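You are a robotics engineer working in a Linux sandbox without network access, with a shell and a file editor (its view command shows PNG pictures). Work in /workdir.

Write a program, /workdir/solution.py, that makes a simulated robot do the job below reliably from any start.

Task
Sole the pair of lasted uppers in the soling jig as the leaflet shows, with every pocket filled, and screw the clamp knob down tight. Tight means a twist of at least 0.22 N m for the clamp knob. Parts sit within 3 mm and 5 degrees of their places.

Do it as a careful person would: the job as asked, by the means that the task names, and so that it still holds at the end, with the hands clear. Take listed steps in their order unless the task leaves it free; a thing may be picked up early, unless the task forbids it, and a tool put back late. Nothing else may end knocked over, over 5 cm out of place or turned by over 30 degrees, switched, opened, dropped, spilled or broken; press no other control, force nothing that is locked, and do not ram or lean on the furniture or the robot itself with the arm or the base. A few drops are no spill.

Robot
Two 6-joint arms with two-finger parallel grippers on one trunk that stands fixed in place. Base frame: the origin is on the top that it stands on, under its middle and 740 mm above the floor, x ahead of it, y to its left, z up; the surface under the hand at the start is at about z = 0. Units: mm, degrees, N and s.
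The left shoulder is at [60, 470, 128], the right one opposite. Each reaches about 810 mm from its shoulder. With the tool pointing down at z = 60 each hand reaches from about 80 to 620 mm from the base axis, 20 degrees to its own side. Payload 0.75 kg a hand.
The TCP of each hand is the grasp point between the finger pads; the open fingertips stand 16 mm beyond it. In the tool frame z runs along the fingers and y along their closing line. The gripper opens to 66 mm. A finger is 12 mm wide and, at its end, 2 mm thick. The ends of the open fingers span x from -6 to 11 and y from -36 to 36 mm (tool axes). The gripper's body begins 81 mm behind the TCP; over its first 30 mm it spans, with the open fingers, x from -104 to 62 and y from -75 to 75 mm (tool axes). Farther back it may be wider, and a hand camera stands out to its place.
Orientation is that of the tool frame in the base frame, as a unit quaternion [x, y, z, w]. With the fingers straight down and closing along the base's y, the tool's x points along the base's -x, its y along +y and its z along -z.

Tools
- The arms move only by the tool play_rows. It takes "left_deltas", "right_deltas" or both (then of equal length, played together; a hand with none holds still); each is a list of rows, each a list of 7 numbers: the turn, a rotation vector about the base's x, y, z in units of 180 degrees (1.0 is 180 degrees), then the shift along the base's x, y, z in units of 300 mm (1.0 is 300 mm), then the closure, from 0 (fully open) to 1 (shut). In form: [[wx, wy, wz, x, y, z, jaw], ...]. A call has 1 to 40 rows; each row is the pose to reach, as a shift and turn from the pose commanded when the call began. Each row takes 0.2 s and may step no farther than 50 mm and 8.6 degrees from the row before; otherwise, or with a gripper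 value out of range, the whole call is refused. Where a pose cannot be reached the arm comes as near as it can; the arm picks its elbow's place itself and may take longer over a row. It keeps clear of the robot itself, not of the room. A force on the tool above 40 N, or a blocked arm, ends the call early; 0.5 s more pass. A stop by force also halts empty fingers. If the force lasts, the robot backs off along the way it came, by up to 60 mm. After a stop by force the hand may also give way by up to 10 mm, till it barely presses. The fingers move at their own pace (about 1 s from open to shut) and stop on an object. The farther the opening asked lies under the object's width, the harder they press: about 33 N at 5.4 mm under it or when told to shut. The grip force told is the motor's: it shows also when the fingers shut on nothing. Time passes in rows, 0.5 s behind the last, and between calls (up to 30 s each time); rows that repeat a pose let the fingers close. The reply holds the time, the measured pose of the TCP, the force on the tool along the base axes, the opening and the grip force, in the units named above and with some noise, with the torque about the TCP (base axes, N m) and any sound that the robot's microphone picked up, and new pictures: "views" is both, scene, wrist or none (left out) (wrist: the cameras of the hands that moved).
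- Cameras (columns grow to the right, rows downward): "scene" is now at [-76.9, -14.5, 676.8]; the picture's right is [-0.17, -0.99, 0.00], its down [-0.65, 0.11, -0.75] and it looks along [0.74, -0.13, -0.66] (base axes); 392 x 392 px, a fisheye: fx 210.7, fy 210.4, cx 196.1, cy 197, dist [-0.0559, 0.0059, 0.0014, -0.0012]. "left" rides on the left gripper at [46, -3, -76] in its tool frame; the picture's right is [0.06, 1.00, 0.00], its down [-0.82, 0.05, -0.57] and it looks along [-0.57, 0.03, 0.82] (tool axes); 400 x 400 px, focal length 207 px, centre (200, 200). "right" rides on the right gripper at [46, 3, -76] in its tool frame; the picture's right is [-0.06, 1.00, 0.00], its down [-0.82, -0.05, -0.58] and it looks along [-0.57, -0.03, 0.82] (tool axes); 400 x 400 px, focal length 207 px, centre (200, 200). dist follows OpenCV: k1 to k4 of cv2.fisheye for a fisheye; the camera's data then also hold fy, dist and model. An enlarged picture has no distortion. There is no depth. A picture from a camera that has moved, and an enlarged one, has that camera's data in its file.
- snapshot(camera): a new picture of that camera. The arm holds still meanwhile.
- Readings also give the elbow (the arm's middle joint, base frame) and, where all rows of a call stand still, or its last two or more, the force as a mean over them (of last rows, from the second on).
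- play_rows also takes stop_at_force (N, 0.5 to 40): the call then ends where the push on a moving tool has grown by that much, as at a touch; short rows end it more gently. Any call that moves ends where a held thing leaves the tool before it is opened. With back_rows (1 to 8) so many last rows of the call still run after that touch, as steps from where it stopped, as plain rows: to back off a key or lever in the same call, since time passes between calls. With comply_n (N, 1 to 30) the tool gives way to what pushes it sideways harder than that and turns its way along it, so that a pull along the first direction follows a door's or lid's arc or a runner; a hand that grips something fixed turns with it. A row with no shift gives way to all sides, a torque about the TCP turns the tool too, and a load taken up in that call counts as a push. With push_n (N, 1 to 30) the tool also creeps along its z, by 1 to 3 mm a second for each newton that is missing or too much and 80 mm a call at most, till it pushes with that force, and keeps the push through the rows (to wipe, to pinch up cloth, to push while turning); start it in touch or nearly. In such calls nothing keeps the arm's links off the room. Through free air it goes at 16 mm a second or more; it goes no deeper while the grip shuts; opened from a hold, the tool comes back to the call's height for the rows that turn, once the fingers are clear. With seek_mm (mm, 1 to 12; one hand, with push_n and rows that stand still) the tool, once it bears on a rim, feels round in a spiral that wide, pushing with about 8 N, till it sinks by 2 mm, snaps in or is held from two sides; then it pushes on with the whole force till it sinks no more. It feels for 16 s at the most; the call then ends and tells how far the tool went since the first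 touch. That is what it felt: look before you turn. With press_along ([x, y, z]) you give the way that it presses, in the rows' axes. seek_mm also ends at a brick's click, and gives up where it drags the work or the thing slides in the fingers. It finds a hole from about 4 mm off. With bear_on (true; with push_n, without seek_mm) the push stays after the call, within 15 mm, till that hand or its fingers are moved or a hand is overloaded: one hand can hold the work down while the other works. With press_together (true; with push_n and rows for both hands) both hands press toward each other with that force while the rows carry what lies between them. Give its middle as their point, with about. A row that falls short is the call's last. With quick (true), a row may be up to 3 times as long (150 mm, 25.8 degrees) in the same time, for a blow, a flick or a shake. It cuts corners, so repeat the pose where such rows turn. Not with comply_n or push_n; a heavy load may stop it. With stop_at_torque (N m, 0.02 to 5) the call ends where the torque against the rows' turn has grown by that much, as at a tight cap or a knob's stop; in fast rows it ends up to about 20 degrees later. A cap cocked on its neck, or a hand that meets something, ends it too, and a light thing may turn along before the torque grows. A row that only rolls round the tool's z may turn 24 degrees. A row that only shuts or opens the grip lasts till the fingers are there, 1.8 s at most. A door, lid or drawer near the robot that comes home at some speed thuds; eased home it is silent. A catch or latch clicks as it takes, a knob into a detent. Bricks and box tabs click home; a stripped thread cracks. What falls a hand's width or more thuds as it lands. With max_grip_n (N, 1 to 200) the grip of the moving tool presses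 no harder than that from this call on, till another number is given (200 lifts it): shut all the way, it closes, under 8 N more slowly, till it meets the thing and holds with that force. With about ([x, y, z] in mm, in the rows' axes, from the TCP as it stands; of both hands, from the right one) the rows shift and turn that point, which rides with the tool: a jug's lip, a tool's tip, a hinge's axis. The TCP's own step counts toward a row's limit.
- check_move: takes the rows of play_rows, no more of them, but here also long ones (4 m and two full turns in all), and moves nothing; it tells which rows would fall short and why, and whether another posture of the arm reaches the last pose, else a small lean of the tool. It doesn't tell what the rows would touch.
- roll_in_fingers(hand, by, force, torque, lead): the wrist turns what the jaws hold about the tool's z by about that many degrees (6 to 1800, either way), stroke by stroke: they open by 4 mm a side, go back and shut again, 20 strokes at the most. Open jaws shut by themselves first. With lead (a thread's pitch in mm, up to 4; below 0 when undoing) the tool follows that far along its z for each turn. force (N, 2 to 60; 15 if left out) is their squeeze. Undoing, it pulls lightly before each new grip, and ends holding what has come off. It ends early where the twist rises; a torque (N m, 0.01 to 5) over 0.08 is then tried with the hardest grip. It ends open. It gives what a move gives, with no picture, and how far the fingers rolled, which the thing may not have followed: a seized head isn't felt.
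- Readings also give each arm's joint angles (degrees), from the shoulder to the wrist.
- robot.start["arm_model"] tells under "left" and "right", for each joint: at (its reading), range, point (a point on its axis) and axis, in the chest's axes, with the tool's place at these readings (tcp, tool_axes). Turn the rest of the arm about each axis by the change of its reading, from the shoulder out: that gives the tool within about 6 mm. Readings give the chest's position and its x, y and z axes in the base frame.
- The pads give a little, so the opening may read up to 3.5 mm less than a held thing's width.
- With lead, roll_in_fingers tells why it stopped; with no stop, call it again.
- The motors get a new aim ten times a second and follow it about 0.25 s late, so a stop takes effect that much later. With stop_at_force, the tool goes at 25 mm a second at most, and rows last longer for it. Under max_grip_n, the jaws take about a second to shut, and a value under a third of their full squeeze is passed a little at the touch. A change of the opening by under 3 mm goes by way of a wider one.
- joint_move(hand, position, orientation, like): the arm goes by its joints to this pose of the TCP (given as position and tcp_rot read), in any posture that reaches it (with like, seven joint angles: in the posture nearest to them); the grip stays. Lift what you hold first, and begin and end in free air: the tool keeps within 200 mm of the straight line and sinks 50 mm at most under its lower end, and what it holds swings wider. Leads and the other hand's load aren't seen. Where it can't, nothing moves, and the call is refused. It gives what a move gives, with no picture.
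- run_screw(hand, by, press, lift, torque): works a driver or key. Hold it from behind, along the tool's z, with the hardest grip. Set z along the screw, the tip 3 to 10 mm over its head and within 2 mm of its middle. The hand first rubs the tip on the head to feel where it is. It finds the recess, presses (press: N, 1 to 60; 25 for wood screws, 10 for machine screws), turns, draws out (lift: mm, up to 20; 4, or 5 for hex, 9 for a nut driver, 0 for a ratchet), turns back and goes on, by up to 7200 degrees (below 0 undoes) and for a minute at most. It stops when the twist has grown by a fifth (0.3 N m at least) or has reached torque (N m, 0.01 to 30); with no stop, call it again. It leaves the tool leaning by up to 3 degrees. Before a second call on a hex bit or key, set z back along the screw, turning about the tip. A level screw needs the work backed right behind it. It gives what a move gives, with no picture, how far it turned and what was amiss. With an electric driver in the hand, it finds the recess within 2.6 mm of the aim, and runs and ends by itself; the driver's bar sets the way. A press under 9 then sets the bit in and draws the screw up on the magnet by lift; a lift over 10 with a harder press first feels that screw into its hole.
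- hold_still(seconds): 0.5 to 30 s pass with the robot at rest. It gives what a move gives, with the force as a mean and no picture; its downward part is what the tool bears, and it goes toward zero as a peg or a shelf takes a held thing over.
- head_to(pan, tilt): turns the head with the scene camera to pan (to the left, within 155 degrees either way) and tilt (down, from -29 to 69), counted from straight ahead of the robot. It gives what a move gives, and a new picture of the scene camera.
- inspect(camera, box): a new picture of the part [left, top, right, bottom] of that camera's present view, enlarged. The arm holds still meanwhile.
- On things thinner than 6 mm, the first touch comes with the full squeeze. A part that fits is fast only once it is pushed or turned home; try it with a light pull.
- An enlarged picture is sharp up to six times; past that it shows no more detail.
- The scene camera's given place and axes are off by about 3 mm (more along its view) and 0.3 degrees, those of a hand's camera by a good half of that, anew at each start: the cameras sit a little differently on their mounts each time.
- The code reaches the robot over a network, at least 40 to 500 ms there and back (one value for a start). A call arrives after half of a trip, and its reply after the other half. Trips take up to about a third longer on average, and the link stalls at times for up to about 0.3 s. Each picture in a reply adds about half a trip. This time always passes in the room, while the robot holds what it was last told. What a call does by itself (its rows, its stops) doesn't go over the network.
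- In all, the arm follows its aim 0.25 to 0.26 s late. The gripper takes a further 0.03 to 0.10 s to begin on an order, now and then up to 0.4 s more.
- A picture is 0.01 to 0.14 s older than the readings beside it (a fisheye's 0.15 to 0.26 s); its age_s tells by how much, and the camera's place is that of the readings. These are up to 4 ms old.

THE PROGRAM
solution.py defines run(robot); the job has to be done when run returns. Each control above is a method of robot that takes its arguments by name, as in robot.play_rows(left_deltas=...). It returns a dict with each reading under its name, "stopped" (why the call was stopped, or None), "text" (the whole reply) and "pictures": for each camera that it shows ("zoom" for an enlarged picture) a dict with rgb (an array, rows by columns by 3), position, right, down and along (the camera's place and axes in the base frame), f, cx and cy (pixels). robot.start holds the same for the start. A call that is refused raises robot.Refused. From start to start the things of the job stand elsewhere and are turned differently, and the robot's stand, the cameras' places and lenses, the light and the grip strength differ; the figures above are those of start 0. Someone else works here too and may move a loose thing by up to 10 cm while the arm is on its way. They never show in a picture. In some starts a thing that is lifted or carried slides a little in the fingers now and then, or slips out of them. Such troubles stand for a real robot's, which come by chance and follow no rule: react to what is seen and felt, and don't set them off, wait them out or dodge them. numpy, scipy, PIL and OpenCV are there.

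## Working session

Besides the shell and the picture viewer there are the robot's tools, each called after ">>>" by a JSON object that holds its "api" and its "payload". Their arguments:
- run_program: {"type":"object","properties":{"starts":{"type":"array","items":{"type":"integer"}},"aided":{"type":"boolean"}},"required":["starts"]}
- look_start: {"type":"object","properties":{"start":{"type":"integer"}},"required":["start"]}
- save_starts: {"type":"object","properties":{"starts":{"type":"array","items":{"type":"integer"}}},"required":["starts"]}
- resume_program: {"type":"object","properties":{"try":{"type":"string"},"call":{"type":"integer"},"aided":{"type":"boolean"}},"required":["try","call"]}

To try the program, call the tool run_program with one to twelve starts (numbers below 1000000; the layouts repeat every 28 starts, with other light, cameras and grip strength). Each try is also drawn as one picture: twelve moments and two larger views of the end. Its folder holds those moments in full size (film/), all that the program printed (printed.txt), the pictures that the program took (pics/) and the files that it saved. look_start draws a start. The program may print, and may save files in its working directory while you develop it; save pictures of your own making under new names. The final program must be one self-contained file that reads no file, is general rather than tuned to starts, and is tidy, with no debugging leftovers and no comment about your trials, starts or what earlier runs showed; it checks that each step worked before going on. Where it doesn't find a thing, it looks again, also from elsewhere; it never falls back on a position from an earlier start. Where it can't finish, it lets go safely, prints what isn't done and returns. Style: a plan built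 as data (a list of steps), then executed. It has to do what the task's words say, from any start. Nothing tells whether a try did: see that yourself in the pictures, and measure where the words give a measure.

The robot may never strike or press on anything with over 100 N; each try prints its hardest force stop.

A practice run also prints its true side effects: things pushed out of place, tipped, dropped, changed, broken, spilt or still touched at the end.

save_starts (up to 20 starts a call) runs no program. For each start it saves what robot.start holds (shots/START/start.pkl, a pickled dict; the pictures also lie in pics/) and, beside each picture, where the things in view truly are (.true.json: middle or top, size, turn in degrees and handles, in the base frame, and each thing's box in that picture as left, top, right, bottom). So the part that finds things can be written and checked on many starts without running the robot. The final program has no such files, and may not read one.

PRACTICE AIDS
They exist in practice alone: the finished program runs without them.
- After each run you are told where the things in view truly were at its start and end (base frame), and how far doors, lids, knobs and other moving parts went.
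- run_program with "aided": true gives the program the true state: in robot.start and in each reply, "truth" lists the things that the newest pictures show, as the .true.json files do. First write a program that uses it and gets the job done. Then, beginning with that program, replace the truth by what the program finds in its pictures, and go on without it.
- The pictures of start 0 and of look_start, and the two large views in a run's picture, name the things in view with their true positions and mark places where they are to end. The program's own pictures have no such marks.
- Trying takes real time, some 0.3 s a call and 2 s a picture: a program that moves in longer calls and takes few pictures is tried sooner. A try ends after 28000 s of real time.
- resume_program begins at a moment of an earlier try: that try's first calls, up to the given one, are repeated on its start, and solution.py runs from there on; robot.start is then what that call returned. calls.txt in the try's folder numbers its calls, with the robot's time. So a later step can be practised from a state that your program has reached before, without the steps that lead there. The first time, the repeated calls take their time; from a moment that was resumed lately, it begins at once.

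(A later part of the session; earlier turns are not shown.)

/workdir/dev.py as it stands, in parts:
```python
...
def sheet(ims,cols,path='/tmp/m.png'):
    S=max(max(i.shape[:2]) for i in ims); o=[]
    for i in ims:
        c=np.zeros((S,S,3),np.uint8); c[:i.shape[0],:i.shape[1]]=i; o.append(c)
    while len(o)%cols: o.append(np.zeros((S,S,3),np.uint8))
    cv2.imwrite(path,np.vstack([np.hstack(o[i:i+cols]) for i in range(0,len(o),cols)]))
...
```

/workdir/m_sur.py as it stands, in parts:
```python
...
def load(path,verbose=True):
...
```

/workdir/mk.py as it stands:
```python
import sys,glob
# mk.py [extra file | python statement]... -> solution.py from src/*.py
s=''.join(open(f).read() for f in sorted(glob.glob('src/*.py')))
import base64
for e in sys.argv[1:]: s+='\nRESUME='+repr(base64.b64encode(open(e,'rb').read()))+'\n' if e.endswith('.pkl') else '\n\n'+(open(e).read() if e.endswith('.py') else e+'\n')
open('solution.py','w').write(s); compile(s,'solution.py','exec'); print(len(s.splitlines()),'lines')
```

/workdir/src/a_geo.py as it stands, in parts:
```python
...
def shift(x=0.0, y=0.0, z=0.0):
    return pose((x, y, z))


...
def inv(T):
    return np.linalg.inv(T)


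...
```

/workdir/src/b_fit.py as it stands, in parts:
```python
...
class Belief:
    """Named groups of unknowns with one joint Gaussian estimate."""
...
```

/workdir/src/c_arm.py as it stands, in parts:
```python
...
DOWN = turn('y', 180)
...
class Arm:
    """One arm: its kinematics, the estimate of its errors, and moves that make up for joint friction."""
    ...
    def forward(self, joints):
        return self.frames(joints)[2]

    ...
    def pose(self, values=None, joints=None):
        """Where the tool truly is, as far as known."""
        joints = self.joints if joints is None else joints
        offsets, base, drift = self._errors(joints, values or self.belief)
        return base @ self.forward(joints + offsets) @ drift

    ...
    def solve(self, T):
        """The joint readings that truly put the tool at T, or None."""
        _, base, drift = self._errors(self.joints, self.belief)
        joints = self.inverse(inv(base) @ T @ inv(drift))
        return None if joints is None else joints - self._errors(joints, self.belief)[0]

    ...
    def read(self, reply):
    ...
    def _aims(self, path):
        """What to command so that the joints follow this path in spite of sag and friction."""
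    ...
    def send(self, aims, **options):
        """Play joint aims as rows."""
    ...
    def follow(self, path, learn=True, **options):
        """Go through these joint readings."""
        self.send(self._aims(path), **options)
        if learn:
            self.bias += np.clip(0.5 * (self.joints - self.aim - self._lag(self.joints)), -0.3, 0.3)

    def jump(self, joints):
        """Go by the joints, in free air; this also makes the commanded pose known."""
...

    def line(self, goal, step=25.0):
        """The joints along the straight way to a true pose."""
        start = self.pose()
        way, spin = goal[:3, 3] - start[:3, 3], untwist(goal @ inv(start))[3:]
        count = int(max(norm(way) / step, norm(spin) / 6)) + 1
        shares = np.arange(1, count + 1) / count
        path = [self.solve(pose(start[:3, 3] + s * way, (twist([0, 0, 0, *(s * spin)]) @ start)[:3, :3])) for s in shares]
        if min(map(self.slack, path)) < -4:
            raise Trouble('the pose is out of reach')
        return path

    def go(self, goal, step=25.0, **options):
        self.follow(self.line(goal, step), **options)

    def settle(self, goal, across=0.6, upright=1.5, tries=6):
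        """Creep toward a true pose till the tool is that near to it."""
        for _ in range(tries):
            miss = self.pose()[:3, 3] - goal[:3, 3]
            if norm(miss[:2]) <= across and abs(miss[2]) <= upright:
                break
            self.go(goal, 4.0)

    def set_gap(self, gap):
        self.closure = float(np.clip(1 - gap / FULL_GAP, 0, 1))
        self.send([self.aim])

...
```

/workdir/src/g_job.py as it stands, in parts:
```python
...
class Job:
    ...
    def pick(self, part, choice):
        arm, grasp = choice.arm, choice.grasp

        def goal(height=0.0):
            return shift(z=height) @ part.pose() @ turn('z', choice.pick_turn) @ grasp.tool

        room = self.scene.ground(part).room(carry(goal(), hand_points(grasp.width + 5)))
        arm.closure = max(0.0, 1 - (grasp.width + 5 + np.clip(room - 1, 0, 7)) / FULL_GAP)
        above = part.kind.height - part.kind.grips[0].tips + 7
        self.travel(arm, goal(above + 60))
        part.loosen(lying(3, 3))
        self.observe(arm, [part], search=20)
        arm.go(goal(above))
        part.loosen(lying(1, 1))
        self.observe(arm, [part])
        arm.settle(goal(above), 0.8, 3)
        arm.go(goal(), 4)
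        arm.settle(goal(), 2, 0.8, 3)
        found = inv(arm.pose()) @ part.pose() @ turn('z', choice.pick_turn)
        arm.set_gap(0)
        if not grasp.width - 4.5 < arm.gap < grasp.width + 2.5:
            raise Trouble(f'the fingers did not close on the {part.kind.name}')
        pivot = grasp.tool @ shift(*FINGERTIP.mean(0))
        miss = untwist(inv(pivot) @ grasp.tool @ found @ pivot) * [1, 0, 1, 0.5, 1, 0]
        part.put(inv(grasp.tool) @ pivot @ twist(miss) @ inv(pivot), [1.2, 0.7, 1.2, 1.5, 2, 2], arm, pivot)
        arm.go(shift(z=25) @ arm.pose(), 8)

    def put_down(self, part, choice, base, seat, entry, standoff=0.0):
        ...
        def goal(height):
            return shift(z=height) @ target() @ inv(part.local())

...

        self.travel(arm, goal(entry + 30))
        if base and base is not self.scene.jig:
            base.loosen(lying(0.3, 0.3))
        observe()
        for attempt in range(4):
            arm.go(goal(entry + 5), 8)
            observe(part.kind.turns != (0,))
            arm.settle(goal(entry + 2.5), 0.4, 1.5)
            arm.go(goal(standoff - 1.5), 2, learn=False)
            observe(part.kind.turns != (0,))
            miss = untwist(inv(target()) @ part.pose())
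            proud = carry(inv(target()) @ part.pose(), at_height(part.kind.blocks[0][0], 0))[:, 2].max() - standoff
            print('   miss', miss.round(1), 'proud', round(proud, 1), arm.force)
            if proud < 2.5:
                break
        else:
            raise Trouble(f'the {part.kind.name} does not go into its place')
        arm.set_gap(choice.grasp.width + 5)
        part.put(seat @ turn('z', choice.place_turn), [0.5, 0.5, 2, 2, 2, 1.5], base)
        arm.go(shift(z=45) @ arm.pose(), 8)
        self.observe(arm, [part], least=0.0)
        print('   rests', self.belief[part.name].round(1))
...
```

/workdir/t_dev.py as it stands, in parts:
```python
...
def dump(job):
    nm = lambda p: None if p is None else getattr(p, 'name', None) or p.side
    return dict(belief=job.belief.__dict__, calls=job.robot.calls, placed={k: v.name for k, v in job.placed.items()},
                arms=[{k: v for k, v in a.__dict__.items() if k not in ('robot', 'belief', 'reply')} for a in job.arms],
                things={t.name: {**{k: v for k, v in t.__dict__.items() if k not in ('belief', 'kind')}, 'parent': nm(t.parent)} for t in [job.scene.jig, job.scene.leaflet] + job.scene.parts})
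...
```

```bash
cd /workdir && cat runs/014_start0/printed.txt | head -80; ls runs
```

```text
  L1 jig:0.92/355 sur 1.4 arm [-6.9 11.2  1.9] own [-0.  0. -0. -0. -0. -0.]
  L2 jig:0.93/332 sur 1.2 arm [ 0.6  0.5 -0. ] own [-0. -0. -0. -0. -0.  0.]
  L3 jig:0.91/357 sur 2.3 arm [-0.2  0.9  1.4] own [-0. -0.  0.  0.  0.  0.]
  L4 jig:0.91/354 sur 1.5 arm [-0.3  0.8 -0.4] own [ 0. -0. -0.  0. -0.  0.]
  L5 jig:0.86/345 sur 1.3 arm [0.1 0.8 0.1] own [-0. -0. -0. -0.  0.  0.]
  L6 jig:0.89/363 sur 1.1 arm [-0.8  1.5  0.8] own [-0. -0. -0.  0. -0.  0.]
  L7 jig:0.88/317 sur 1.4 arm [-0.2 -1.3 -0.1] own [ 0. -0.  0. -0.  0.  0.]
  L8 jig:0.86/357 sur 1.0 arm [0.  0.5 0.1] own [ 0. -0.  0. -0. -0.  0.]
  L9 jig:0.89/356 sur 1.1 arm [-0.5  0.3  0. ] own [ 0. -0. -0.  0. -0.  0.]
  L10 jig:0.87/338 sur 0.9 arm [-0.6  0.2 -0. ] own [-0. -0.  0. -0. -0.  0.]
== left outsole call 30 t 83
  choice left outsole 0 [169. 308.] left cost 2.8 w 55 lean 6 
  L11 t outsole 0:0.67/242 sur 3.2 arm [-1.2  0.9  2. ] own [-0.3 -1.6  0.1  0.   0.  -0. ]
  L12 t outsole 0:0.70/290 sur 1.4 arm [ 0.3  0.2 -0.5] own [ 0.2 -0.4 -0.   0.  -0.   0.3]
    go 4.0 [-1.5  0.9 -2.4] [ 0.3  0.4 -0.2]
    go 4.0 [ 0.7 -0.   2.5] [-0.6 -0.3  0. ]
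    go 4 [ 1.4 -0.7 -0.2] [ 0.2 -0.1  0.1]
  gap 0.0 -> 55.9 32.9N z 18.7 F [ 2.22 -0.73  7.05]
    go 8 [ 0.3 -0.5  0.3] [-0.4 -0.2 -0. ]
  L13 t outsole 0:0.81/305 jig:0.93/106 sur 3.1 arm [0.2 1.5 0.6] own [-0.8  0.1  0.1 -2.2 -1.2  0.2]
    go 8 [-0.1 -0.9  1.1] [ 0.  -0.3 -0. ]
  L14 t outsole 0:0.74/306 jig:0.91/120 sur 1.1 arm [0.3 0.1 0. ] own [-0.1 -0.1 -0.  -0.5  0.   0. ]
    go 4.0 [-0.1 -0.1 -0. ] [0.  0.1 0.2]
    go 2 [-0.5 -0.3  3.8] [-0.1  0.3  0.1]
  L15 t outsole 0:0.75/306 jig:0.94/148 sur 1.6 arm [-0.1  0.2 -0.1] own [-0.2  0.   0.1 -0.3 -0.5 -0.1]
   miss [-0.1 -0.5  2.3  0.2 -0.2  0.1] proud 2.6 [ 3.6 -3.9 13.1]
    go 8 [-1.   0.9 -3.5] [0.3 0.5 0.2]
  L16 t outsole 0:0.73/306 jig:0.81/144 sur 4.3 arm [-0.  -0.3  0.4] own [ 0.  -0.  -0.  -0.1 -0.1  0. ]
    go 4.0 [ 0.1 -0.6  0.3] [0.  0.2 0.1]
    go 4.0 [ 0.  -0.4  0.5] [0.  0.2 0.2]
    go 4.0 [ 1.5 -0.1  1.2] [-0.1 -0.4 -0.3]
    go 4.0 [0.9 0.1 0.7] [-0.1 -0.3 -0.2]
    go 4.0 [-1.1  0.6 -1. ] [0.  0.2 0.3]
    go 4.0 [-1.7  1.3 -1.3] [0.2 0.4 0. ]
    go 2 [-0.2 -0.2  4. ] [-0.2  0.1 -0.5]
  L17 t outsole 0:0.75/309 jig:0.81/152 sur 3.1 arm [-0.2  0.  -0. ] own [-0.4  0.   0.1 -0.  -1.2 -0.1]
   miss [ 0.4 -0.4  2.3 -0.2 -1.2 -0.4] proud 4.0 [-0.6 -0.3  9.6]
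    go 8 [-0.9  0.5 -2.4] [ 0.2  0.2 -0.3]
  L18 t outsole 0:0.74/309 jig:0.92/133 sur 1.6 arm [ 0.   0.1 -0.2] own [ 0.1 -0.   0.1  0.1 -0.   0. ]
    go 4.0 [-0.1  0.1  1. ] [-0.1  0.1 -0. ]
    go 2 [ 0.8 -1.7  5.3] [-0.4 -0.4  0.1]
  L19 t outsole 0:0.75/310 jig:0.92/142 sur 1.5 arm [-0.1  0.1  0. ] own [ 0.   0.   0.   0.2 -0.7  0. ]
   miss [ 1.1 -1.5  3.8 -0.6 -1.   0.1] proud 5.4 [0.5 1.1 9.5]
    go 8 [-1.8 -0.1 -2.1] [-0.1  0.1 -0.3]
  L20 t outsole 0:0.74/310 jig:0.95/139 sur 1.4 arm [ 0.  -0.2  0.1] own [ 0.1  0.   0.   0.1 -0.1  0. ]
    go 4.0 [-0.7 -0.3  1.3] [-0.   0.2 -0.1]
    go 4.0 [ 0.3 -0.5  1.1] [-0.1  0.  -0.1]
    go 4.0 [ 0.9 -0.4  1. ] [-0.1 -0.   0.1]
    go 4.0 [ 0.9 -0.3  0.1] [-0.2 -0.   0.2]
    go 4.0 [ 1.1  1.1 -1. ] [ 0.2 -0.2  0.2]
    go 4.0 [ 0.3  1.7 -1.2] [0.4 0.1 0.1]
    go 2 [ 0.9 -1.1  5. ] [-0.4 -0.2 -0. ]
  L21 t outsole 0:0.75/313 jig:0.92/140 sur 3.4 arm [ 0.1  0.2 -0.1] own [-0.3 -0.   0.1  0.2 -1.5 -0. ]
   miss [ 1.7 -1.   3.1 -0.6 -1.7  0. ] proud 5.5 [ 1.3 -1.6  6.7]
Traceback (most recent call last):
  File "solution.py", line 1554, in run
    else: _run(robot)
          ~~~~^^^^^^^
  File "solution.py", line 1461, in run
    getattr(job, step.action)(step)
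    ~~~~~~~~~~~~~~~~~~~~~~~~~^^^^^^
  File "solution.py", line 1540, in new
    r = old(self, step)
  File "solution.py", line 1453, in place
    self.put_down(part, choice, self.placed[step.base], step.seat, step.entry, self.standoff(step))
    ~~~~~~~~~~~~~^^^^^^^^^^^^^^^^^^^^^^^^^^^^^^^^^^^^^^^^^^^^^^^^^^^^^^^^^^^^^^^^^^^^^^^^^^^^^^^^^^
  File "solution.py", line 1438, in put_down
    raise Trouble(f'the {part.kind.name} does not go into its place')
<run_path>.Trouble: the left outsole does not go into its place
END calls 72 t 137.0 real 142
002_start1
003_start0
004_start0
005_start0
006_start0
007_start0
007_start12
007_start5
008_start0
008_start5
009_start0
009_start5
010_start12
010_start5
011_start0
011_start5
012_start0
012_start10
012_start11
012_start13
012_start14
012_start17
012_start3
012_start5
013_start0
014_start0
014_start17
014_start5
```

```bash
cd /workdir && cat > t_fine.py <<'E'
def run(robot):
    import pickle
    np.set_printoptions(precision=2,suppress=True,linewidth=200)
    b=Belief(); log=[]
    a=Arm(robot,'right',b); a.jump(a.joints)
    a.jump(a.solve(shift(400,-130,260)@DOWN))
    a.follow(a.line(shift(400,-130,220)@DOWN))
    def rec(tag): log.append((tag,a.aim.copy(),a.joints.copy(),a.force.copy(),a.reply['clock']))
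    rec('s')
    for k in range(8): a.send([a.aim]); rec('zero')
    for j,st in((4,.2),(0,.1),(2,.15),(1,.3)):
        for sg,n in((1,7),(-1,10 if j!=1 else 14),(1,3 if j!=1 else 10)):
            for k in range(n):
                a.send([a.aim+sg*st*np.eye(6)[j]]); rec('j%d'%(j+1))
    for k in range(4): a.send([a.aim]*3); rec('zero3')
    pickle.dump(log,open('log.pkl','wb'))
E
python mk.py t_fine.py
```

```text
1479 lines
```

>>> {"api": "run_program", "payload": {"starts": [0]}}

```text
start 0: the program ran to its end; ended at 104 s after 106 calls; force stops 0; side effects: none; picture: runs/015_start0/film.png
truly, at the start (base frame, mm): left outsole middle [169.0, 303.0, 5.0], turned -84.0 degrees; left midsole middle [506.0, 463.0, 11.0], turned 36.0 degrees; lasted left upper middle [311.0, 294.0, 41.0], turned 77.0 degrees; cushion pad middle [191.0, -60.0, 5.0], turned -138.0 degrees; cushion pad middle [321.0, 474.0, 5.0], turned -79.0 degrees; heel light middle [445.0, 204.0, 5.0], turned 13.0 degrees; arch shank middle [292.0, 429.0, 5.0], turned 92.0 degrees; press cap middle [174.0, 69.0, 9.0], turned -106.0 degrees; right outsole middle [348.0, -154.0, 5.0], turned 8.0 degrees; right midsole middle [381.0, -260.0, 11.0], turned 15.0 degrees; lasted right upper middle [319.0, -397.0, 41.0], turned -4.0 degrees; cushion pad middle [232.0, -40.0, 5.0], turned -152.0 degrees; cushion pad middle [250.0, -296.0, 5.0], turned 46.0 degrees; heel light middle [233.0, -208.0, 5.0], turned 122.0 degrees; arch shank middle [271.0, -474.0, 5.0], turned -98.0 degrees; press cap middle [125.0, -168.0, 9.0], turned 60.0 degrees
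truly, at the end (base frame, mm): left outsole middle [169.0, 303.0, 5.0], turned -84.0 degrees; left midsole middle [506.0, 463.0, 11.0], turned 36.0 degrees; lasted left upper middle [311.0, 294.0, 41.0], turned 77.0 degrees; cushion pad middle [321.0, 474.0, 5.0], turned -79.0 degrees; heel light middle [445.0, 204.0, 5.0], turned 13.0 degrees; arch shank middle [292.0, 429.0, 5.0], turned 92.0 degrees; press cap middle [174.0, 69.0, 9.0], turned -106.0 degrees; right outsole middle [348.0, -154.0, 5.0], turned 8.0 degrees; right midsole middle [381.0, -260.0, 11.0], turned 15.0 degrees; lasted right upper middle [319.0, -397.0, 41.0], turned -4.0 degrees; arch shank middle [271.0, -474.0, 5.0], turned -98.0 degrees; press cap middle [125.0, -168.0, 9.0], turned 60.0 degrees; press bar middle [575.0, -226.0, 6.0], turned -160.0 degrees; clamp knob middle [225.0, -148.0, 9.0], turned 78.0 degrees; soling leaflet middle [593.0, 99.0, 133.0], turned -91.0 degrees
```

```bash
cd /workdir && cat > /tmp/f.py <<'E'
import pickle,numpy as np
np.set_printoptions(precision=2,suppress=True,linewidth=200,floatmode='fixed')
L=pickle.load(open(f'runs/015_start0/log.pkl','rb')); q0=L[0][2]; a0=L[0][1]
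for tag,aim,q,F,t in L: print(f'{tag:5s}',(aim-a0)[[0,1,2,4]],(q-q0)[[0,1,2,4]],F[2].round(1))
E
python /tmp/f.py
```

```text
s     [0.00 0.00 0.00 0.00] [0.00 0.00 0.00 0.00] 4.8
zero  [0.00 0.00 0.00 0.00] [-0.01 -0.18  0.34 -0.27] 6.2
zero  [0.00 0.00 0.00 0.00] [-0.01 -0.22  0.39 -0.29] 5.8
zero  [0.00 0.00 0.00 0.00] [-0.07 -0.23  0.40 -0.29] 5.2
zero  [0.00 0.00 0.00 0.00] [-0.07 -0.26  0.42 -0.30] 4.8
zero  [0.00 0.00 0.00 0.00] [-0.07 -0.30  0.44 -0.27] 4.2
zero  [0.00 0.00 0.00 0.00] [-0.08 -0.34  0.49 -0.30] 4.1
zero  [0.00 0.00 0.00 0.00] [-0.08 -0.37  0.52 -0.31] 3.5
zero  [0.00 0.00 0.00 0.00] [-0.09 -0.39  0.52 -0.30] 3.2
j5    [0.00 0.00 0.00 0.20] [-0.10 -0.42  0.56 -0.34] 5.8
j5    [0.00 0.00 0.00 0.40] [-0.14 -0.55  0.93 -0.46] 5.1
j5    [0.00 0.00 0.00 0.60] [-0.13 -0.71  1.11 -0.48] 5.5
j5    [0.00 0.00 0.00 0.80] [-0.15 -0.73  1.13  0.24] -5.2
j5    [0.00 0.00 0.00 1.00] [-0.15 -0.78  1.14  0.22] -2.8
j5    [0.00 0.00 0.00 1.20] [-0.14 -0.80  1.12  0.22] 1.2
j5    [0.00 0.00 0.00 1.40] [-0.17 -0.81  0.63  1.03] -5.1
j5    [0.00 0.00 0.00 1.20] [-0.18 -0.81  0.59  0.90] 2.0
j5    [0.00 0.00 0.00 1.00] [-0.18 -0.84  0.61  0.73] 1.7
j5    [0.00 0.00 0.00 0.80] [-0.18 -0.88  0.64  0.53] 1.6
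j5    [0.00 0.00 0.00 0.60] [-0.18 -0.89  0.65  0.43] 1.8
j5    [0.00 0.00 0.00 0.40] [-0.19 -0.91  0.66  0.04] 6.5
j5    [0.00 0.00 0.00 0.20] [-0.17 -0.93  0.71 -0.38] 5.7
j5    [0.00 0.00 0.00 0.00] [-0.18 -0.93  0.70 -0.39] 0.6
j5    [ 0.00  0.00  0.00 -0.20] [-0.20 -0.97  0.81 -0.75] 5.1
j5    [ 0.00  0.00  0.00 -0.40] [-0.20 -0.99  0.83 -0.77] 4.1
j5    [ 0.00  0.00  0.00 -0.60] [-0.20 -1.00  0.83 -0.98] 2.9
j5    [ 0.00  0.00  0.00 -0.40] [-0.20 -1.00  0.83 -0.98] 2.6
j5    [ 0.00  0.00  0.00 -0.20] [-0.18 -1.02  0.80 -0.68] -5.6
j5    [0.00 0.00 0.00 0.00] [-0.18 -1.05  0.78 -0.69] 4.4
j1    [0.10 0.00 0.00 0.00] [-0.18 -1.07  0.92 -0.70] 5.1
j1    [0.20 0.00 0.00 0.00] [-0.18 -1.08  0.91 -0.71] -0.2
j1    [0.30 0.00 0.00 0.00] [-0.09 -1.08  0.70 -0.30] -6.3
j1    [0.40 0.00 0.00 0.00] [-0.08 -1.10  0.68 -0.32] -4.9
j1    [0.50 0.00 0.00 0.00] [ 0.13 -1.10  0.62 -0.27] -5.6
j1    [0.60 0.00 0.00 0.00] [ 0.16 -1.11  0.61 -0.29] 0.5
j1    [0.70 0.00 0.00 0.00] [ 0.27 -1.12  0.61 -0.28] 4.3
j1    [0.60 0.00 0.00 0.00] [ 0.28 -1.12  0.61 -0.28] 0.8
j1    [0.50 0.00 0.00 0.00] [ 0.29 -1.15  0.64 -0.29] 0.7
j1    [0.40 0.00 0.00 0.00] [ 0.29 -1.16  0.64 -0.29] -2.7
j1    [0.30 0.00 0.00 0.00] [ 0.21 -1.17  0.62 -0.30] -1.3
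j1    [0.20 0.00 0.00 0.00] [ 0.16 -1.19  0.62 -0.29] -2.1
j1    [0.10 0.00 0.00 0.00] [ 0.08 -1.20  0.61 -0.30] -3.0
j1    [0.00 0.00 0.00 0.00] [-0.04 -1.21  0.59 -0.31] 3.8
j1    [-0.10  0.00  0.00  0.00] [-0.11 -1.21  0.60 -0.30] -1.9
j1    [-0.20  0.00  0.00  0.00] [-0.17 -1.24  0.58 -0.30] -1.1
j1    [-0.30  0.00  0.00  0.00] [-0.39 -1.23  0.64 -0.35] 6.4
j1    [-0.20  0.00  0.00  0.00] [-0.40 -1.25  0.70 -0.37] -0.8
j1    [-0.10  0.00  0.00  0.00] [-0.40 -1.26  0.70 -0.37] -1.4
j1    [0.00 0.00 0.00 0.00] [-0.40 -1.29  0.72 -0.39] 2.8
j3    [0.00 0.00 0.15 0.00] [-0.39 -1.29  0.84 -0.47] 5.2
j3    [0.00 0.00 0.30 0.00] [-0.38 -1.26  0.99 -0.63] 5.6
j3    [0.00 0.00 0.45 0.00] [-0.38 -1.32  1.33 -0.66] -1.0
j3    [0.00 0.00 0.60 0.00] [-0.22 -1.30  1.30 -0.60] 2.6
j3    [0.00 0.00 0.75 0.00] [-0.20 -1.31  1.62 -0.69] 5.1
j3    [0.00 0.00 0.90 0.00] [-0.21 -1.30  1.83 -0.78] 4.4
j3    [0.00 0.00 1.05 0.00] [-0.20 -1.31  2.02 -0.78] 5.1
j3    [0.00 0.00 0.90 0.00] [-0.21 -1.37  2.22 -0.79] -6.3
j3    [0.00 0.00 0.75 0.00] [-0.22 -1.38  1.72 -0.41] -5.3
j3    [0.00 0.00 0.60 0.00] [-0.20 -1.40  1.50 -0.21] -6.8
j3    [0.00 0.00 0.45 0.00] [-0.21 -1.39  1.34 -0.46] 3.6
j3    [0.00 0.00 0.30 0.00] [-0.21 -1.40  1.36 -0.65] 4.3
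j3    [0.00 0.00 0.15 0.00] [-0.21 -1.40  1.36 -0.65] -2.4
j3    [0.00 0.00 0.00 0.00] [-0.19 -1.42  1.20 -0.59] -6.9
j3    [ 0.00  0.00 -0.15  0.00] [-0.20 -1.44  0.56 -0.22] -6.1
j3    [ 0.00  0.00 -0.30  0.00] [-0.21 -1.43  0.20 -0.20] 2.3
j3    [ 0.00  0.00 -0.45  0.00] [-0.20 -1.41  0.11 -0.30] -7.0
j3    [ 0.00  0.00 -0.30  0.00] [-0.21 -1.42  0.09 -0.31] 4.9
j3    [ 0.00  0.00 -0.15  0.00] [-0.20 -1.43  0.64 -0.66] 5.4
j3    [0.00 0.00 0.00 0.00] [-0.18 -1.41  1.01 -0.90] 6.0
j2    [0.00 0.30 0.00 0.00] [-0.20 -1.46  1.12 -0.70] -5.5
j2    [0.00 0.60 0.00 0.00] [-0.20 -1.44  1.09 -0.68] 1.6
j2    [0.00 0.90 0.00 0.00] [-0.22 -1.45  1.10 -0.68] -6.2
j2    [0.00 1.20 0.00 0.00] [-0.20 -1.30  1.03 -0.58] -3.6
j2    [0.00 1.50 0.00 0.00] [-0.20 -1.28  1.24 -0.97] 4.8
j2    [0.00 1.80 0.00 0.00] [-0.20 -0.95  1.26 -0.81] -0.6
j2    [0.00 2.10 0.00 0.00] [-0.22 -0.73  1.29 -0.90] 2.0
j2    [0.00 1.80 0.00 0.00] [-0.22 -0.72  1.30 -0.79] -6.5
j2    [0.00 1.50 0.00 0.00] [-0.20 -0.56  0.60 -0.22] -5.2
j2    [0.00 1.20 0.00 0.00] [-0.17 -0.54  0.78 -0.41] 6.0
j2    [0.00 0.90 0.00 0.00] [-0.19 -0.56  0.97 -0.60] 1.1
j2    [0.00 0.60 0.00 0.00] [-0.18 -0.57  0.82 -0.30] -6.1
j2    [0.00 0.30 0.00 0.00] [-0.19 -0.58  0.84 -0.59] 6.2
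j2    [0.00 0.00 0.00 0.00] [-0.19 -0.61  0.90 -0.61] -1.4
j2    [ 0.00 -0.30  0.00  0.00] [-0.20 -0.84  1.00 -0.67] 5.9
j2    [ 0.00 -0.60  0.00  0.00] [-0.20 -0.90  1.04 -0.57] -4.7
j2    [ 0.00 -0.90  0.00  0.00] [-0.20 -1.17  0.99 -0.61] 0.2
j2    [ 0.00 -1.20  0.00  0.00] [-0.19 -1.57  1.01 -0.62] 2.7
j2    [ 0.00 -1.50  0.00  0.00] [-0.20 -2.09  1.02 -0.59] 5.2
j2    [ 0.00 -1.80  0.00  0.00] [-0.19 -2.20  1.00 -0.59] 2.1
j2    [ 0.00 -2.10  0.00  0.00] [-0.18 -2.74  1.01 -0.58] 4.8
j2    [ 0.00 -1.80  0.00  0.00] [-0.18 -2.77  1.10 -0.66] 7.1
j2    [ 0.00 -1.50  0.00  0.00] [-0.18 -2.80  1.12 -0.48] -6.3
j2    [ 0.00 -1.20  0.00  0.00] [-0.19 -2.82  1.12 -0.68] 3.1
j2    [ 0.00 -0.90  0.00  0.00] [-0.19 -2.82  1.12 -0.88] -0.1
j2    [ 0.00 -0.60  0.00  0.00] [-0.19 -2.79  1.34 -1.07] 6.2
j2    [ 0.00 -0.30  0.00  0.00] [-0.20 -2.80  1.41 -1.09] 0.2
j2    [0.00 0.00 0.00 0.00] [-0.20 -2.80  1.44 -1.17] 4.9
j2    [0.00 0.30 0.00 0.00] [-0.18 -2.37  1.31 -0.70] -0.5
j2    [0.00 0.60 0.00 0.00] [-0.18 -2.29  1.31 -0.99] 4.4
j2    [0.00 0.90 0.00 0.00] [-0.18 -1.76  1.31 -0.91] -3.9
zero3 [0.00 0.90 0.00 0.00] [-0.19 -1.74  1.28 -0.90] -4.4
zero3 [0.00 0.90 0.00 0.00] [-0.19 -1.73  1.28 -0.90] -3.6
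zero3 [0.00 0.90 0.00 0.00] [-0.20 -1.70  1.23 -0.88] -3.2
zero3 [0.00 0.90 0.00 0.00] [-0.21 -1.69  1.23 -0.89] -2.7
```

```bash
cd /workdir && python - <<'E'
import re
p='src/c_arm.py'; s=open(p).read()
s=s.replace('''    def line(self, goal, step=25.0):
        """The joints along the straight way to a true pose."""
        start = self.pose()
''','''    def line(self, goal, step=25.0, start=None):
        """The joints along the straight way to a true pose."""
        start = self.pose() if start is None else start
''')
s=s.replace('''    def set_gap(self, gap):''','''    def wiggle_in(self, above, inside, home, radius, roll):
        """Sink from above to inside while the waist and the wrist sway the tool in small circles; then go on home."""
        lead, sinking, rest = self.line(above, 3.0), self.line(inside, 0.55, above), self.line(home, 3.0, inside)
        aims = np.array(self._aims(lead + sinking + rest + rest[-1:]))
        here = self.forward(sinking[0])[:2, 3]
        J = np.array([self.forward(sinking[0] + step)[:2, 3] - here for step in 0.1 * np.eye(6)]).T / 0.1
        free_joints = np.diag([1, 0, 0, 0.3, 1, 0])
        sway = free_joints @ J.T @ inv(J @ free_joints @ J.T)
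        for k in range(len(sinking)):
            size, phase = min(1.0, (k + 1) / 4), k * 2 * np.pi / 6
            aims[len(lead) + k] += size * (radius * sway @ [np.cos(phase), np.sin(phase)] + np.eye(6)[5] * roll * np.sin(0.7 * phase))
        self.send(aims)

    def set_gap(self, gap):''')
open(p,'w').write(s)
p='src/g_job.py'; s=open(p).read()
s=s.replace('''            arm.settle(goal(entry + 2.5), 0.4, 1.5)
            arm.go(goal(standoff - 1.5), 2, learn=False)
''','''            inside = max(entry - 6, standoff - 3)
            arm.wiggle_in(goal(entry + 2), goal(inside), goal(min(inside, standoff) - 3.5), 2.0 + 0.5 * attempt, 0.8)
''')
s=s.replace("if proud < 2.5:","if proud < 3.6 or attempt == 2:")
s=s.replace("        arm.settle(goal(above), 0.8, 3)\n","        arm.settle(goal(above), 1.5, 4, 2)\n")
s=s.replace("arm.settle(goal(), 2, 0.8, 3)","arm.settle(goal(), 2.5, 1.2, 2)")
open(p,'w').write(s)
E
python mk.py t_dev.py "TOURS=('right outsole','right midsole','right inner pad','right upper','right cap','press bar'); MOVES=False"
```

```text
1574 lines
```

>>> {"api": "run_program", "payload": {"starts": [0,5,17]}}

```text
start 0: the program ran to its end; ended at 269 s after 112 calls; force stops 0; side effects: none; picture: runs/016_start0/film.png
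truly, at the start (base frame, mm): left outsole middle [169.0, 303.0, 5.0], turned -84.0 degrees; left midsole middle [506.0, 463.0, 11.0], turned 36.0 degrees; lasted left upper middle [311.0, 294.0, 41.0], turned 77.0 degrees; cushion pad middle [191.0, -60.0, 5.0], turned -138.0 degrees; cushion pad middle [321.0, 474.0, 5.0], turned -79.0 degrees; heel light middle [445.0, 204.0, 5.0], turned 13.0 degrees; arch shank middle [292.0, 429.0, 5.0], turned 92.0 degrees; press cap middle [174.0, 69.0, 9.0], turned -106.0 degrees; right outsole middle [348.0, -154.0, 5.0], turned 8.0 degrees; right midsole middle [381.0, -260.0, 11.0], turned 15.0 degrees; lasted right upper middle [319.0, -397.0, 41.0], turned -4.0 degrees; cushion pad middle [232.0, -40.0, 5.0], turned -152.0 degrees; cushion pad middle [250.0, -296.0, 5.0], turned 46.0 degrees; heel light middle [233.0, -208.0, 5.0], turned 122.0 degrees; arch shank middle [271.0, -474.0, 5.0], turned -98.0 degrees; press cap middle [125.0, -168.0, 9.0], turned 60.0 degrees
truly, at the end (base frame, mm): left outsole middle [363.0, 91.0, 17.0], turned 0.0 degrees; left midsole middle [438.0, 471.0, 11.0], turned 33.0 degrees; lasted left upper middle [311.0, 294.0, 41.0], turned 77.0 degrees; cushion pad middle [321.0, 474.0, 5.0], turned -79.0 degrees; heel light middle [445.0, 204.0, 5.0], turned 13.0 degrees; arch shank middle [292.0, 429.0, 5.0], turned 92.0 degrees; press cap middle [174.0, 69.0, 9.0], turned -106.0 degrees; right outsole middle [363.0, -31.0, 17.0], turned 0.0 degrees; right midsole middle [381.0, -260.0, 11.0], turned 15.0 degrees; lasted right upper middle [319.0, -397.0, 41.0], turned -4.0 degrees; cushion pad middle [250.0, -296.0, 5.0], turned 46.0 degrees; arch shank middle [271.0, -474.0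, 5.0], turned -98.0 degrees; press cap middle [125.0, -168.0, 9.0], turned 60.0 degrees; press bar middle [575.0, -226.0, 6.0], turned -160.0 degrees; clamp knob middle [225.0, -148.0, 9.0], turned 78.0 degrees; soling leaflet middle [593.0, 99.0, 133.0], turned -91.0 degrees
outsole 1:0.76/301 jig:0.80/140 sur 1.6 arm [ 0.  -0.1 -0.1] own [-0.2  0.   0.1  0.4 -0.7  0. ]
   miss [ 0.6  0.5  1.5  0.1 -0.8 -0. ] proud 2.6 [ 5.2  7.3 14. ]
  gap 60.2 -> 60.3 0.1N z 32.1 F [3.93 5.16 1.28]
  L28 t outsole 1:0.69/248 sur 2.0 arm [0.1 0.1 0.4] own [-0.  -0.2  1.  -1.7 -0.8 -0.2]
   rests [-0.  -0.2  1.  -1.7 -0.8 -0.2]
  L29 jig:0.75/218 sur 2.4 arm [ 0.4 -0.3  0.2] own [-0. -0.  0.  0.  0. -0.]
  L30 jig:0.83/202 sur 2.0 arm [0.5 0.3 0.2] own [-0.  0.  0.  0.  0.  0.]
  L31 jig:0.77/320 sur 2.7 arm [-0.3  0.7  0.5] own [ 0. -0. -0. -0. -0.  0.]
  L32 jig:0.85/236 sur 2.2 arm [ 0.4  0.7 -0. ] own [ 0.  0.  0. -0. -0. -0.]
  L33 jig:0.87/289 sur 1.8 arm [-0.4  0.3 -0.1] own [ 0. -0. -0. -0. -0.  0.]
  L34 jig:0.87/297 sur 2.8 arm [ 0.8  0.3 -0.1] own [-0.  0.  0.  0.  0.  0.]
  L35 jig:0.87/286 sur 1.8 arm [0.1 0.5 0.3] own [ 0. -0. -0. -0. -0.  0.]
  L36 jig:0.74/206 sur 1.3 arm [-0.1  0.1  0.2] own [ 0. -0. -0.  0. -0.  0.]
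  L37 jig:0.80/194 sur 2.2 arm [-0.4 -0.1 -0. ] own [ 0.  0. -0.  0.  0. -0.]
  L38 jig:0.78/319 sur 2.1 arm [-0.   0.2  0.2] own [-0. -0.  0. -0.  0. -0.]
  L39 jig:0.91/235 sur 1.5 arm [-0.4  0.1 -0.3] own [ 0.  0. -0.  0. -0. -0.]
  L40 jig:0.83/293 sur 1.8 arm [-0.5  0.4  0.1] own [ 0. -0.  0. -0. -0.  0.]
  L41 jig:0.81/283 sur 1.0 arm [-0.1  0.  -0. ] own [-0. -0.  0. -0.  0. -0.]
  L42 jig:0.79/279 sur 1.3 arm [0.  0.3 0.2] own [ 0.  0. -0.  0. -0. -0.]
== left midsole call 107 t 257
  choice left midsole 2 [500. 467.] left cost 2.4 w 53 lean 0 
  L43 t midsole 2:0.87/352 sur 2.5 arm [ 0.3  0.  -2.4] own [ 3.5 -0.5 -0.1 -0.  -0.  -0.1]
  L44 t midsole 2:0.04/440 sur 1.0 arm [ 0.  0. -0.] own [ 0.2 -0.8 -0.   0.   0.  -0.6]
  L45 t midsole 2:0.06/430 sur 9.2 arm [-0.1 -0.4  0.3] own [-1.1  9.   0.  -0.   0.  -1.5]
Traceback (most recent call last):
  File "solution.py", line 1567, in run
    else: _run(robot)
          ~~~~^^^^^^^
  File "solution.py", line 1474, in run
    getattr(job, step.action)(step)
    ~~~~~~~~~~~~~~~~~~~~~~~~~^^^^^^
  File "solution.py", line 1553, in new
    r = old(self, step)
  File "solution.py", line 1465, in place
    self.pick(part, choice)
    ~~~~~~~~~^^^^^^^^^^^^^^
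  File "solution.py", line 1407, in pick
    self.observe(arm, [part])
    ~~~~~~~~~~~~^^^^^^^^^^^^^
  File "solution.py", line 1361, in observe
    raise Trouble(f'the {unseen[0].kind.name} is not where it should be')
<run_path>.Trouble: the left midsole is not where it should be
END calls 112 t 268.7 real 247

start 5: the program ran to its end; ended at 268 s after 113 calls; force stops 0; side effects: none; picture: runs/016_start5/film.png
truly, at the start (base frame, mm): left outsole middle [432.0, 189.0, 5.0], turned 2.0 degrees; left midsole middle [448.0, 334.0, 11.0], turned -3.0 degrees; lasted left upper middle [502.0, 467.0, 41.0], turned 148.0 degrees; cushion pad middle [273.0, -79.0, 5.0], turned 105.0 degrees; cushion pad middle [296.0, 247.0, 5.0], turned 27.0 degrees; cushion pad middle [321.0, 157.0, 5.0], turned -59.0 degrees; heel light middle [266.0, 137.0, 5.0], turned 117.0 degrees; arch shank middle [352.0, 399.0, 5.0], turned 174.0 degrees; press cap middle [267.0, 345.0, 9.0], turned 155.0 degrees; right outsole middle [412.0, -210.0, 5.0], turned -178.0 degrees; right midsole middle [574.0, -318.0, 11.0], turned 17.0 degrees; lasted right upper middle [423.0, -505.0, 41.0], turned -45.0 degrees; cushion pad middle [251.0, -137.0, 5.0], turned 81.0 degrees; cushion pad middle [224.0, -242.0, 5.0], turned -35.0 degrees; heel light middle [179.0, -344.0, 5.0], turned 28.0 degrees; press cap middle [155.0, -60.0, 9.0], turned -33.0 degrees
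truly, at the end (base frame, mm): left outsole middle [412.0, 41.0, 17.0], turned 0.0 degrees; left midsole middle [412.0, 41.0, 27.0], turned 1.0 degrees; lasted left upper middle [502.0, 467.0, 41.0], turned 148.0 degrees; cushion pad middle [296.0, 247.0, 5.0], turned 27.0 degrees; cushion pad middle [321.0, 157.0, 5.0], turned -59.0 degrees; heel light middle [266.0, 137.0, 5.0], turned 117.0 degrees; arch shank middle [352.0, 399.0, 5.0], turned 174.0 degrees; press cap middle [267.0, 345.0, 9.0], turned 155.0 degrees; right outsole middle [412.0, -81.0, 17.0], turned 0.0 degrees; right midsole middle [574.0, -318.0, 11.0], turned 17.0 degrees; lasted right upper middle [423.0, -505.0, 41.0], turned -45.0 degrees; cushion pad middle [224.0, -242.0, 5.0], turned -35.0 degrees; heel light middle [179.0, -344.0, 5.0], turned 28.0 degrees; press cap middle [155.0, -60.0, 9.0], turned -33.0 degrees; press bar middle [584.0, -464.0, 6.0], turned 122.0 degrees; clamp knob middle [94.0, -280.0, 9.0], turned -130.0 degrees
:0.79/299 sur 2.7 arm [ 1.2 -0.8  0. ] own [-0. -0. -0. -0.  0.  0.]
  L28 jig:0.73/295 sur 2.4 arm [ 0.2 -0.9  0.5] own [-0.  0. -0. -0. -0.  0.]
  L29 jig:0.73/277 sur 2.5 arm [ 0.9 -0.3  0.3] own [ 0. -0.  0. -0. -0. -0.]
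  L30 jig:0.79/203 sur 2.5 arm [ 0.6 -0.2  0.1] own [ 0.  0. -0.  0.  0. -0.]
  L31 jig:0.85/193 sur 2.5 arm [ 0.   0.2 -0.4] own [ 0.  0. -0.  0. -0.  0.]
  L32 jig:0.76/323 sur 2.3 arm [ 0.8 -0.4 -0.1] own [ 0.  0.  0. -0. -0. -0.]
  L33 jig:0.90/231 sur 2.5 arm [0.6 0.3 0.2] own [ 0.  0. -0.  0. -0.  0.]
  L34 jig:0.85/292 sur 1.4 arm [ 0.4 -0.1 -0.2] own [-0.  0. -0.  0.  0. -0.]
  L35 jig:0.79/276 sur 1.9 arm [ 0.4 -0.2 -0.6] own [ 0. -0. -0.  0.  0.  0.]
  L36 jig:0.80/278 sur 2.0 arm [ 0.6 -0.2  0. ] own [ 0.  0. -0.  0. -0. -0.]
  L37 jig:0.84/314 sur 1.5 arm [ 0.3 -0.2 -0. ] own [ 0.  0. -0.  0. -0.  0.]
== left midsole call 96 t 237
  choice left midsole 2 [444. 330.] left cost 2.8 w 53 lean 0 
  L38 t midsole 2:0.89/350 sur 3.2 arm [-0.3 -0.1 -1.9] own [ 1.5  2.5 -0.1 -0.   0.   0.4]
  L39 t midsole 2:0.86/449 sur 2.9 arm [ 0.1 -0.1 -0.9] own [ 0.9  0.3 -0.1 -0.  -0.  -0. ]
  gap 0.0 -> 55.3 33.0N z 29.3 F [-2.54  0.34  4.4 ]
  L40 t midsole 2:0.74/492 t outsole 0:0.00/0 sur 1.0 arm [ 0.3  0.  -0. ] own [-0.4 -0.2 -0.1  0.6  0.  -0.1]
  L41 t midsole 2:0.76/491 t outsole 0:0.00/0 sur 1.3 arm [ 0.2 -0.2 -0.1] own [-0.   0.   0.1 -0.1  0.2 -0.1]
  L42 t midsole 2:0.78/492 t outsole 0:0.00/0 sur 1.6 arm [ 0.3 -0.1 -0. ] own [-0.   0.  -0.1  0.1  0.3  0.1]
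   miss [-1.1 -0.1 -0.6  0.2  0.1  0.1] proud -0.4 [-10.1  12.4   3.8]
  gap 58.3 -> 57.9 0.0N z 44.3 F [ 3.11 -3.61  0.99]
  L43 t midsole 2:0.82/397 sur 2.8 arm [-0.   0.2 -0.2] own [-1.  -0.1 -0.4 -0.3 -0.2 -0. ]
   rests [-1.  -0.1 -0.4 -0.3 -0.2 -0. ]
== right midsole call 113 t 268
Traceback (most recent call last):
  File "solution.py", line 1567, in run
    else: _run(robot)
          ~~~~^^^^^^^
  File "solution.py", line 1474, in run
    getattr(job, step.action)(step)
    ~~~~~~~~~~~~~~~~~~~~~~~~~^^^^^^
  File "solution.py", line 1553, in new
    r = old(self, step)
  File "solution.py", line 1460, in place
    part, choice, spot = self.choose(step)
                         ~~~~~~~~~~~^^^^^^
  File "solution.py", line 1502, in new
    r = old(self, *a, **k); after(self, r, *a, **k); return r
  File "solution.py", line 1370, in choose
    raise Trouble(f'no {step.kind.name} is in sight')
<run_path>.Trouble: no right midsole is in sight
END calls 113 t 267.9 real 242

start 17: the program ran to its end; ended at 98 s after 35 calls; force stops 0; side effects: none; picture: runs/016_start17/film.png
truly, at the start (base frame, mm): left outsole middle [387.0, 224.0, 5.0], turned 0.0 degrees; left midsole middle [322.0, 319.0, 11.0], turned -177.0 degrees; lasted left upper middle [578.0, 414.0, 41.0], turned 81.0 degrees; cushion pad middle [219.0, 218.0, 5.0], turned -57.0 degrees; cushion pad middle [358.0, 405.0, 5.0], turned -102.0 degrees; heel light middle [345.0, 450.0, 5.0], turned 117.0 degrees; arch shank middle [259.0, 423.0, 5.0], turned 121.0 degrees; press cap middle [95.0, 299.0, 9.0], turned -17.0 degrees; right outsole middle [304.0, -432.0, 5.0], turned 150.0 degrees; right midsole middle [336.0, -223.0, 11.0], turned 9.0 degrees; lasted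 right upper middle [580.0, -304.0, 41.0], turned -18.0 degrees; cushion pad middle [224.0, 29.0, 5.0], turned -65.0 degrees; heel light middle [188.0, -103.0, 5.0], turned 145.0 degrees; arch shank middle [98.0, -319.0, 5.0], turned -113.0 degrees; press cap middle [102.0, -175.0, 9.0], turned -178.0 degrees; press bar middle [519.0, -458.0, 6.0], turned -119.0 degrees
truly, at the end (base frame, mm): left outsole middle [323.0, 247.0, 5.0], turned 1.0 degrees; left midsole middle [322.0, 319.0, 11.0], turned -177.0 degrees; lasted left upper middle [578.0, 414.0, 41.0], turned 81.0 degrees; cushion pad middle [358.0, 405.0, 5.0], turned -102.0 degrees; heel light middle [345.0, 450.0, 5.0], turned 117.0 degrees; arch shank middle [259.0, 423.0, 5.0], turned 121.0 degrees; press cap middle [95.0, 299.0, 9.0], turned -17.0 degrees; right outsole middle [304.0, -432.0, 5.0], turned 150.0 degrees; right midsole middle [336.0, -223.0, 11.0], turned 9.0 degrees; lasted right upper middle [580.0, -304.0, 41.0], turned -18.0 degrees; cushion pad middle [215.0, -242.0, 5.0], turned -23.0 degrees; arch shank middle [98.0, -319.0, 5.0], turned -113.0 degrees; press cap middle [102.0, -175.0, 9.0], turned -178.0 degrees; press bar middle [519.0, -458.0, 6.0], turned -119.0 degrees; clamp knob middle [140.0, 221.0, 9.0], turned -69.0 degrees; soling leaflet middle [591.0, 39.0, 133.0], turned -90.0 degrees
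  L1 jig:0.86/371 sur 0.6 arm [ 0.7 -5.1 -3.9] own [ 0. -0.  0.  0.  0.  0.]
  L2 jig:0.90/323 sur 2.9 arm [-1.8  3.   1.1] own [ 0.  0.  0.  0. -0. -0.]
  L3 jig:0.85/357 sur 1.6 arm [-1.3  0.4 -0.4] own [-0. -0.  0.  0.  0.  0.]
  L4 jig:0.85/355 sur 2.4 arm [-1.  -0.3  0. ] own [ 0. -0. -0. -0. -0. -0.]
  L5 jig:0.82/346 sur 1.6 arm [-0.1  0.9  0. ] own [-0. -0. -0. -0. -0.  0.]
  L6 jig:0.86/371 sur 1.4 arm [ 4.8 15.5 -1.8] own [ 0. -0. -0.  0.  0.  0.]
  L7 jig:0.84/359 sur 1.7 arm [ 1.6  1.6 -0.5] own [ 0.  -0.  -0.  -0.  -0.   0.1]
  L8 jig:0.87/355 sur 1.1 arm [-0.4  0.4 -0.1] own [ 0. -0.  0.  0.  0.  0.]
  L9 jig:0.86/342 sur 1.0 arm [-0.6 -0.3  0.1] own [-0.  0.  0. -0.  0. -0.]
  L10 jig:0.83/356 sur 1.3 arm [ 0.1  0.3 -0.2] own [-0. -0.  0.  0. -0. -0.]
== left outsole call 30 t 84
  choice left outsole 0 [386. 227.] left cost 2.7 w 55 lean 6 
  L11 t outsole 0:0.67/246 sur 2.2 arm [0.2 0.2 0.8] own [ 0.6  0.4  0.1  0.  -0.  -0. ]
  L12 t outsole 0:0.02/286 sur 3.5 arm [-0.2  0.3 -0.4] own [-0.5  2.1  0.  -0.   0.  -1.9]
  L13 t outsole 0:0.02/279 sur 11.1 arm [-0.   0.3 -0.4] own [ 2.6  8.3  0.  -0.  -0.  -6.7]
Traceback (most recent call last):
  File "solution.py", line 1567, in run
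    else: _run(robot)
          ~~~~^^^^^^^
  File "solution.py", line 1474, in run
    getattr(job, step.action)(step)
    ~~~~~~~~~~~~~~~~~~~~~~~~~^^^^^^
  File "solution.py", line 1553, in new
    r = old(self, step)
  File "solution.py", line 1465, in place
    self.pick(part, choice)
    ~~~~~~~~~^^^^^^^^^^^^^^
  File "solution.py", line 1407, in pick
    self.observe(arm, [part])
    ~~~~~~~~~~~~^^^^^^^^^^^^^
  File "solution.py", line 1361, in observe
    raise Trouble(f'the {unseen[0].kind.name} is not where it should be')
<run_path>.Trouble: the left outsole is not where it should be
END calls 35 t 97.2 real 92
```

```bash
cd /workdir && cat m_sur.py; grep -E "miss|rests|==" runs/016_start*/printed.txt | cut -c10-; python - <<'E'
exec(open('dev.py').read())
L=pickle.load(open('runs/016_start5/log.pkl','rb'))
t=[l for l in L if l['n']==-1][0]['tiles']
sheet([np.ascontiguousarray(x['rgb'][...,::-1]) for x in t[3:][::-1]+t[:3][::-1]],3)
print(t[0]['rgb'].shape)
E
```

```text
exec(open('dev.py').read())
KINDS=[*OUTSOLE.values(),*MIDSOLE.values(),*UPPER.values(),SHANK,SHANK,LIGHT,LIGHT,*[PAD]*6,CAP,CAP,BAR,KNOB]
def load(path,verbose=True):
    d=pickle.load(open(path,'rb')); V=[View(p) for p in d['pics']]
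    sc=Scene(None,Belief(),KINDS); t0=time.time(); sc.find_fixtures(V); t1=time.time()
    log=[]; old=sc.sighting
    def sight(kind,*a):
        r=old(kind,*a); log.append((kind.name,r[0],r[1])); return r
    sc.sighting=sight
    sc.find_parts(V,sc.head_camera,['head'],sc.parts); t2=time.time()
    if verbose:
        print(path,'t',round(t1-t0,1),round(t2-t1,1),'missing',[p.name for p in sc.parts if not p.known])
        out=[]
        for p in sc.parts:
            if not p.known: continue
            T=p.pose(); c=[t for t in d['truth'] if t['name']==p.kind.name]
            s=max(l[1] for l in log if l[0]==p.kind.name and norm(l[2][:2,3]-T[:2,3])<14)
            if not c: out.append(f'{p.kind.name[-9:]} ? s{s:.2f}'); continue
            t=min(c,key=lambda t:norm(t['centre'][:2]-T[:2,3])); e=T[:2,3]-t['centre'][:2]
            dy=wrap(yaw_of(T)-t['yaw'],360/len(p.kind.turns)) if len(p.kind.turns)<3 else 0
            out.append(f'{p.kind.name[-9:]} {e[0]:.0f},{e[1]:.0f},{dy:.0f} s{s:.2f}')
        print('  ','; '.join(out[:6]),min(float(o[-4:]) for o in out[6:]))
        rej=[(n,round(float(s),2),*T[:2,3].astype(int).tolist()) for n,s,T in log if s>0.6 and not any(p.known and p.kind.name==n and norm(p.pose()[:2,3]-T[:2,3])<10 for p in sc.parts)]
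        print('   rejected',rej)
    return sc
if __name__=='__main__':
    for f in sys.argv[1:]: load(f)
start0/printed.txt:== left outsole call 30 t 84
start0/printed.txt:   miss [ 0.3 -0.2  2.2 -0.2 -1.6 -0.3] proud 4.5 [-4.8  4.2  8.9]
start0/printed.txt:   miss [ 0.8 -1.1  2.5 -0.5 -1.5 -0.2] proud 4.7 [ 1.4 -0.8 13.2]
start0/printed.txt:   miss [ 0.3 -0.7  1.9 -0.3 -1.1  0. ] proud 3.5 [-1.   1.6 11.5]
start0/printed.txt:   rests [-0.6 -0.5  2.5 -1.1  0.3  0.5]
start0/printed.txt:== right outsole call 56 t 132
start0/printed.txt:   miss [ 0.3  0.7  2.6  0.3 -0.8  0.1] proud 3.7 [ 2.3  3.9 15.5]
start0/printed.txt:   miss [ 0.6  0.5  1.5  0.1 -0.8 -0. ] proud 2.6 [ 5.2  7.3 14. ]
start0/printed.txt:   rests [-0.  -0.2  1.  -1.7 -0.8 -0.2]
start0/printed.txt:== left midsole call 107 t 257
start17/printed.txt:== left outsole call 30 t 84
start5/printed.txt:== left outsole call 30 t 80
start5/printed.txt:   miss [ 0.3 -0.1  1.8  0.7 -0.3 -0.1] proud 2.4 [ 4.3 -4.7 13.6]
start5/printed.txt:   rests [-0.2  0.   1.2  0.9 -0.7  0.1]
start5/printed.txt:== right outsole call 47 t 110
start5/printed.txt:   miss [ 0.1  0.   1.2  0.7 -0.4 -0.3] proud 2.1 [-1.2 -0.6 10.4]
start5/printed.txt:   rests [ 0.  -0.1  1.5 -0.  -0.6 -0.3]
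start5/printed.txt:== left midsole call 96 t 237
start5/printed.txt:   miss [-1.1 -0.1 -0.6  0.2  0.1  0.1] proud -0.4 [-10.1  12.4   3.8]
start5/printed.txt:   rests [-1.  -0.1 -0.4 -0.3 -0.2 -0. ]
start5/printed.txt:== right midsole call 113 t 268
(392, 392, 3)
```

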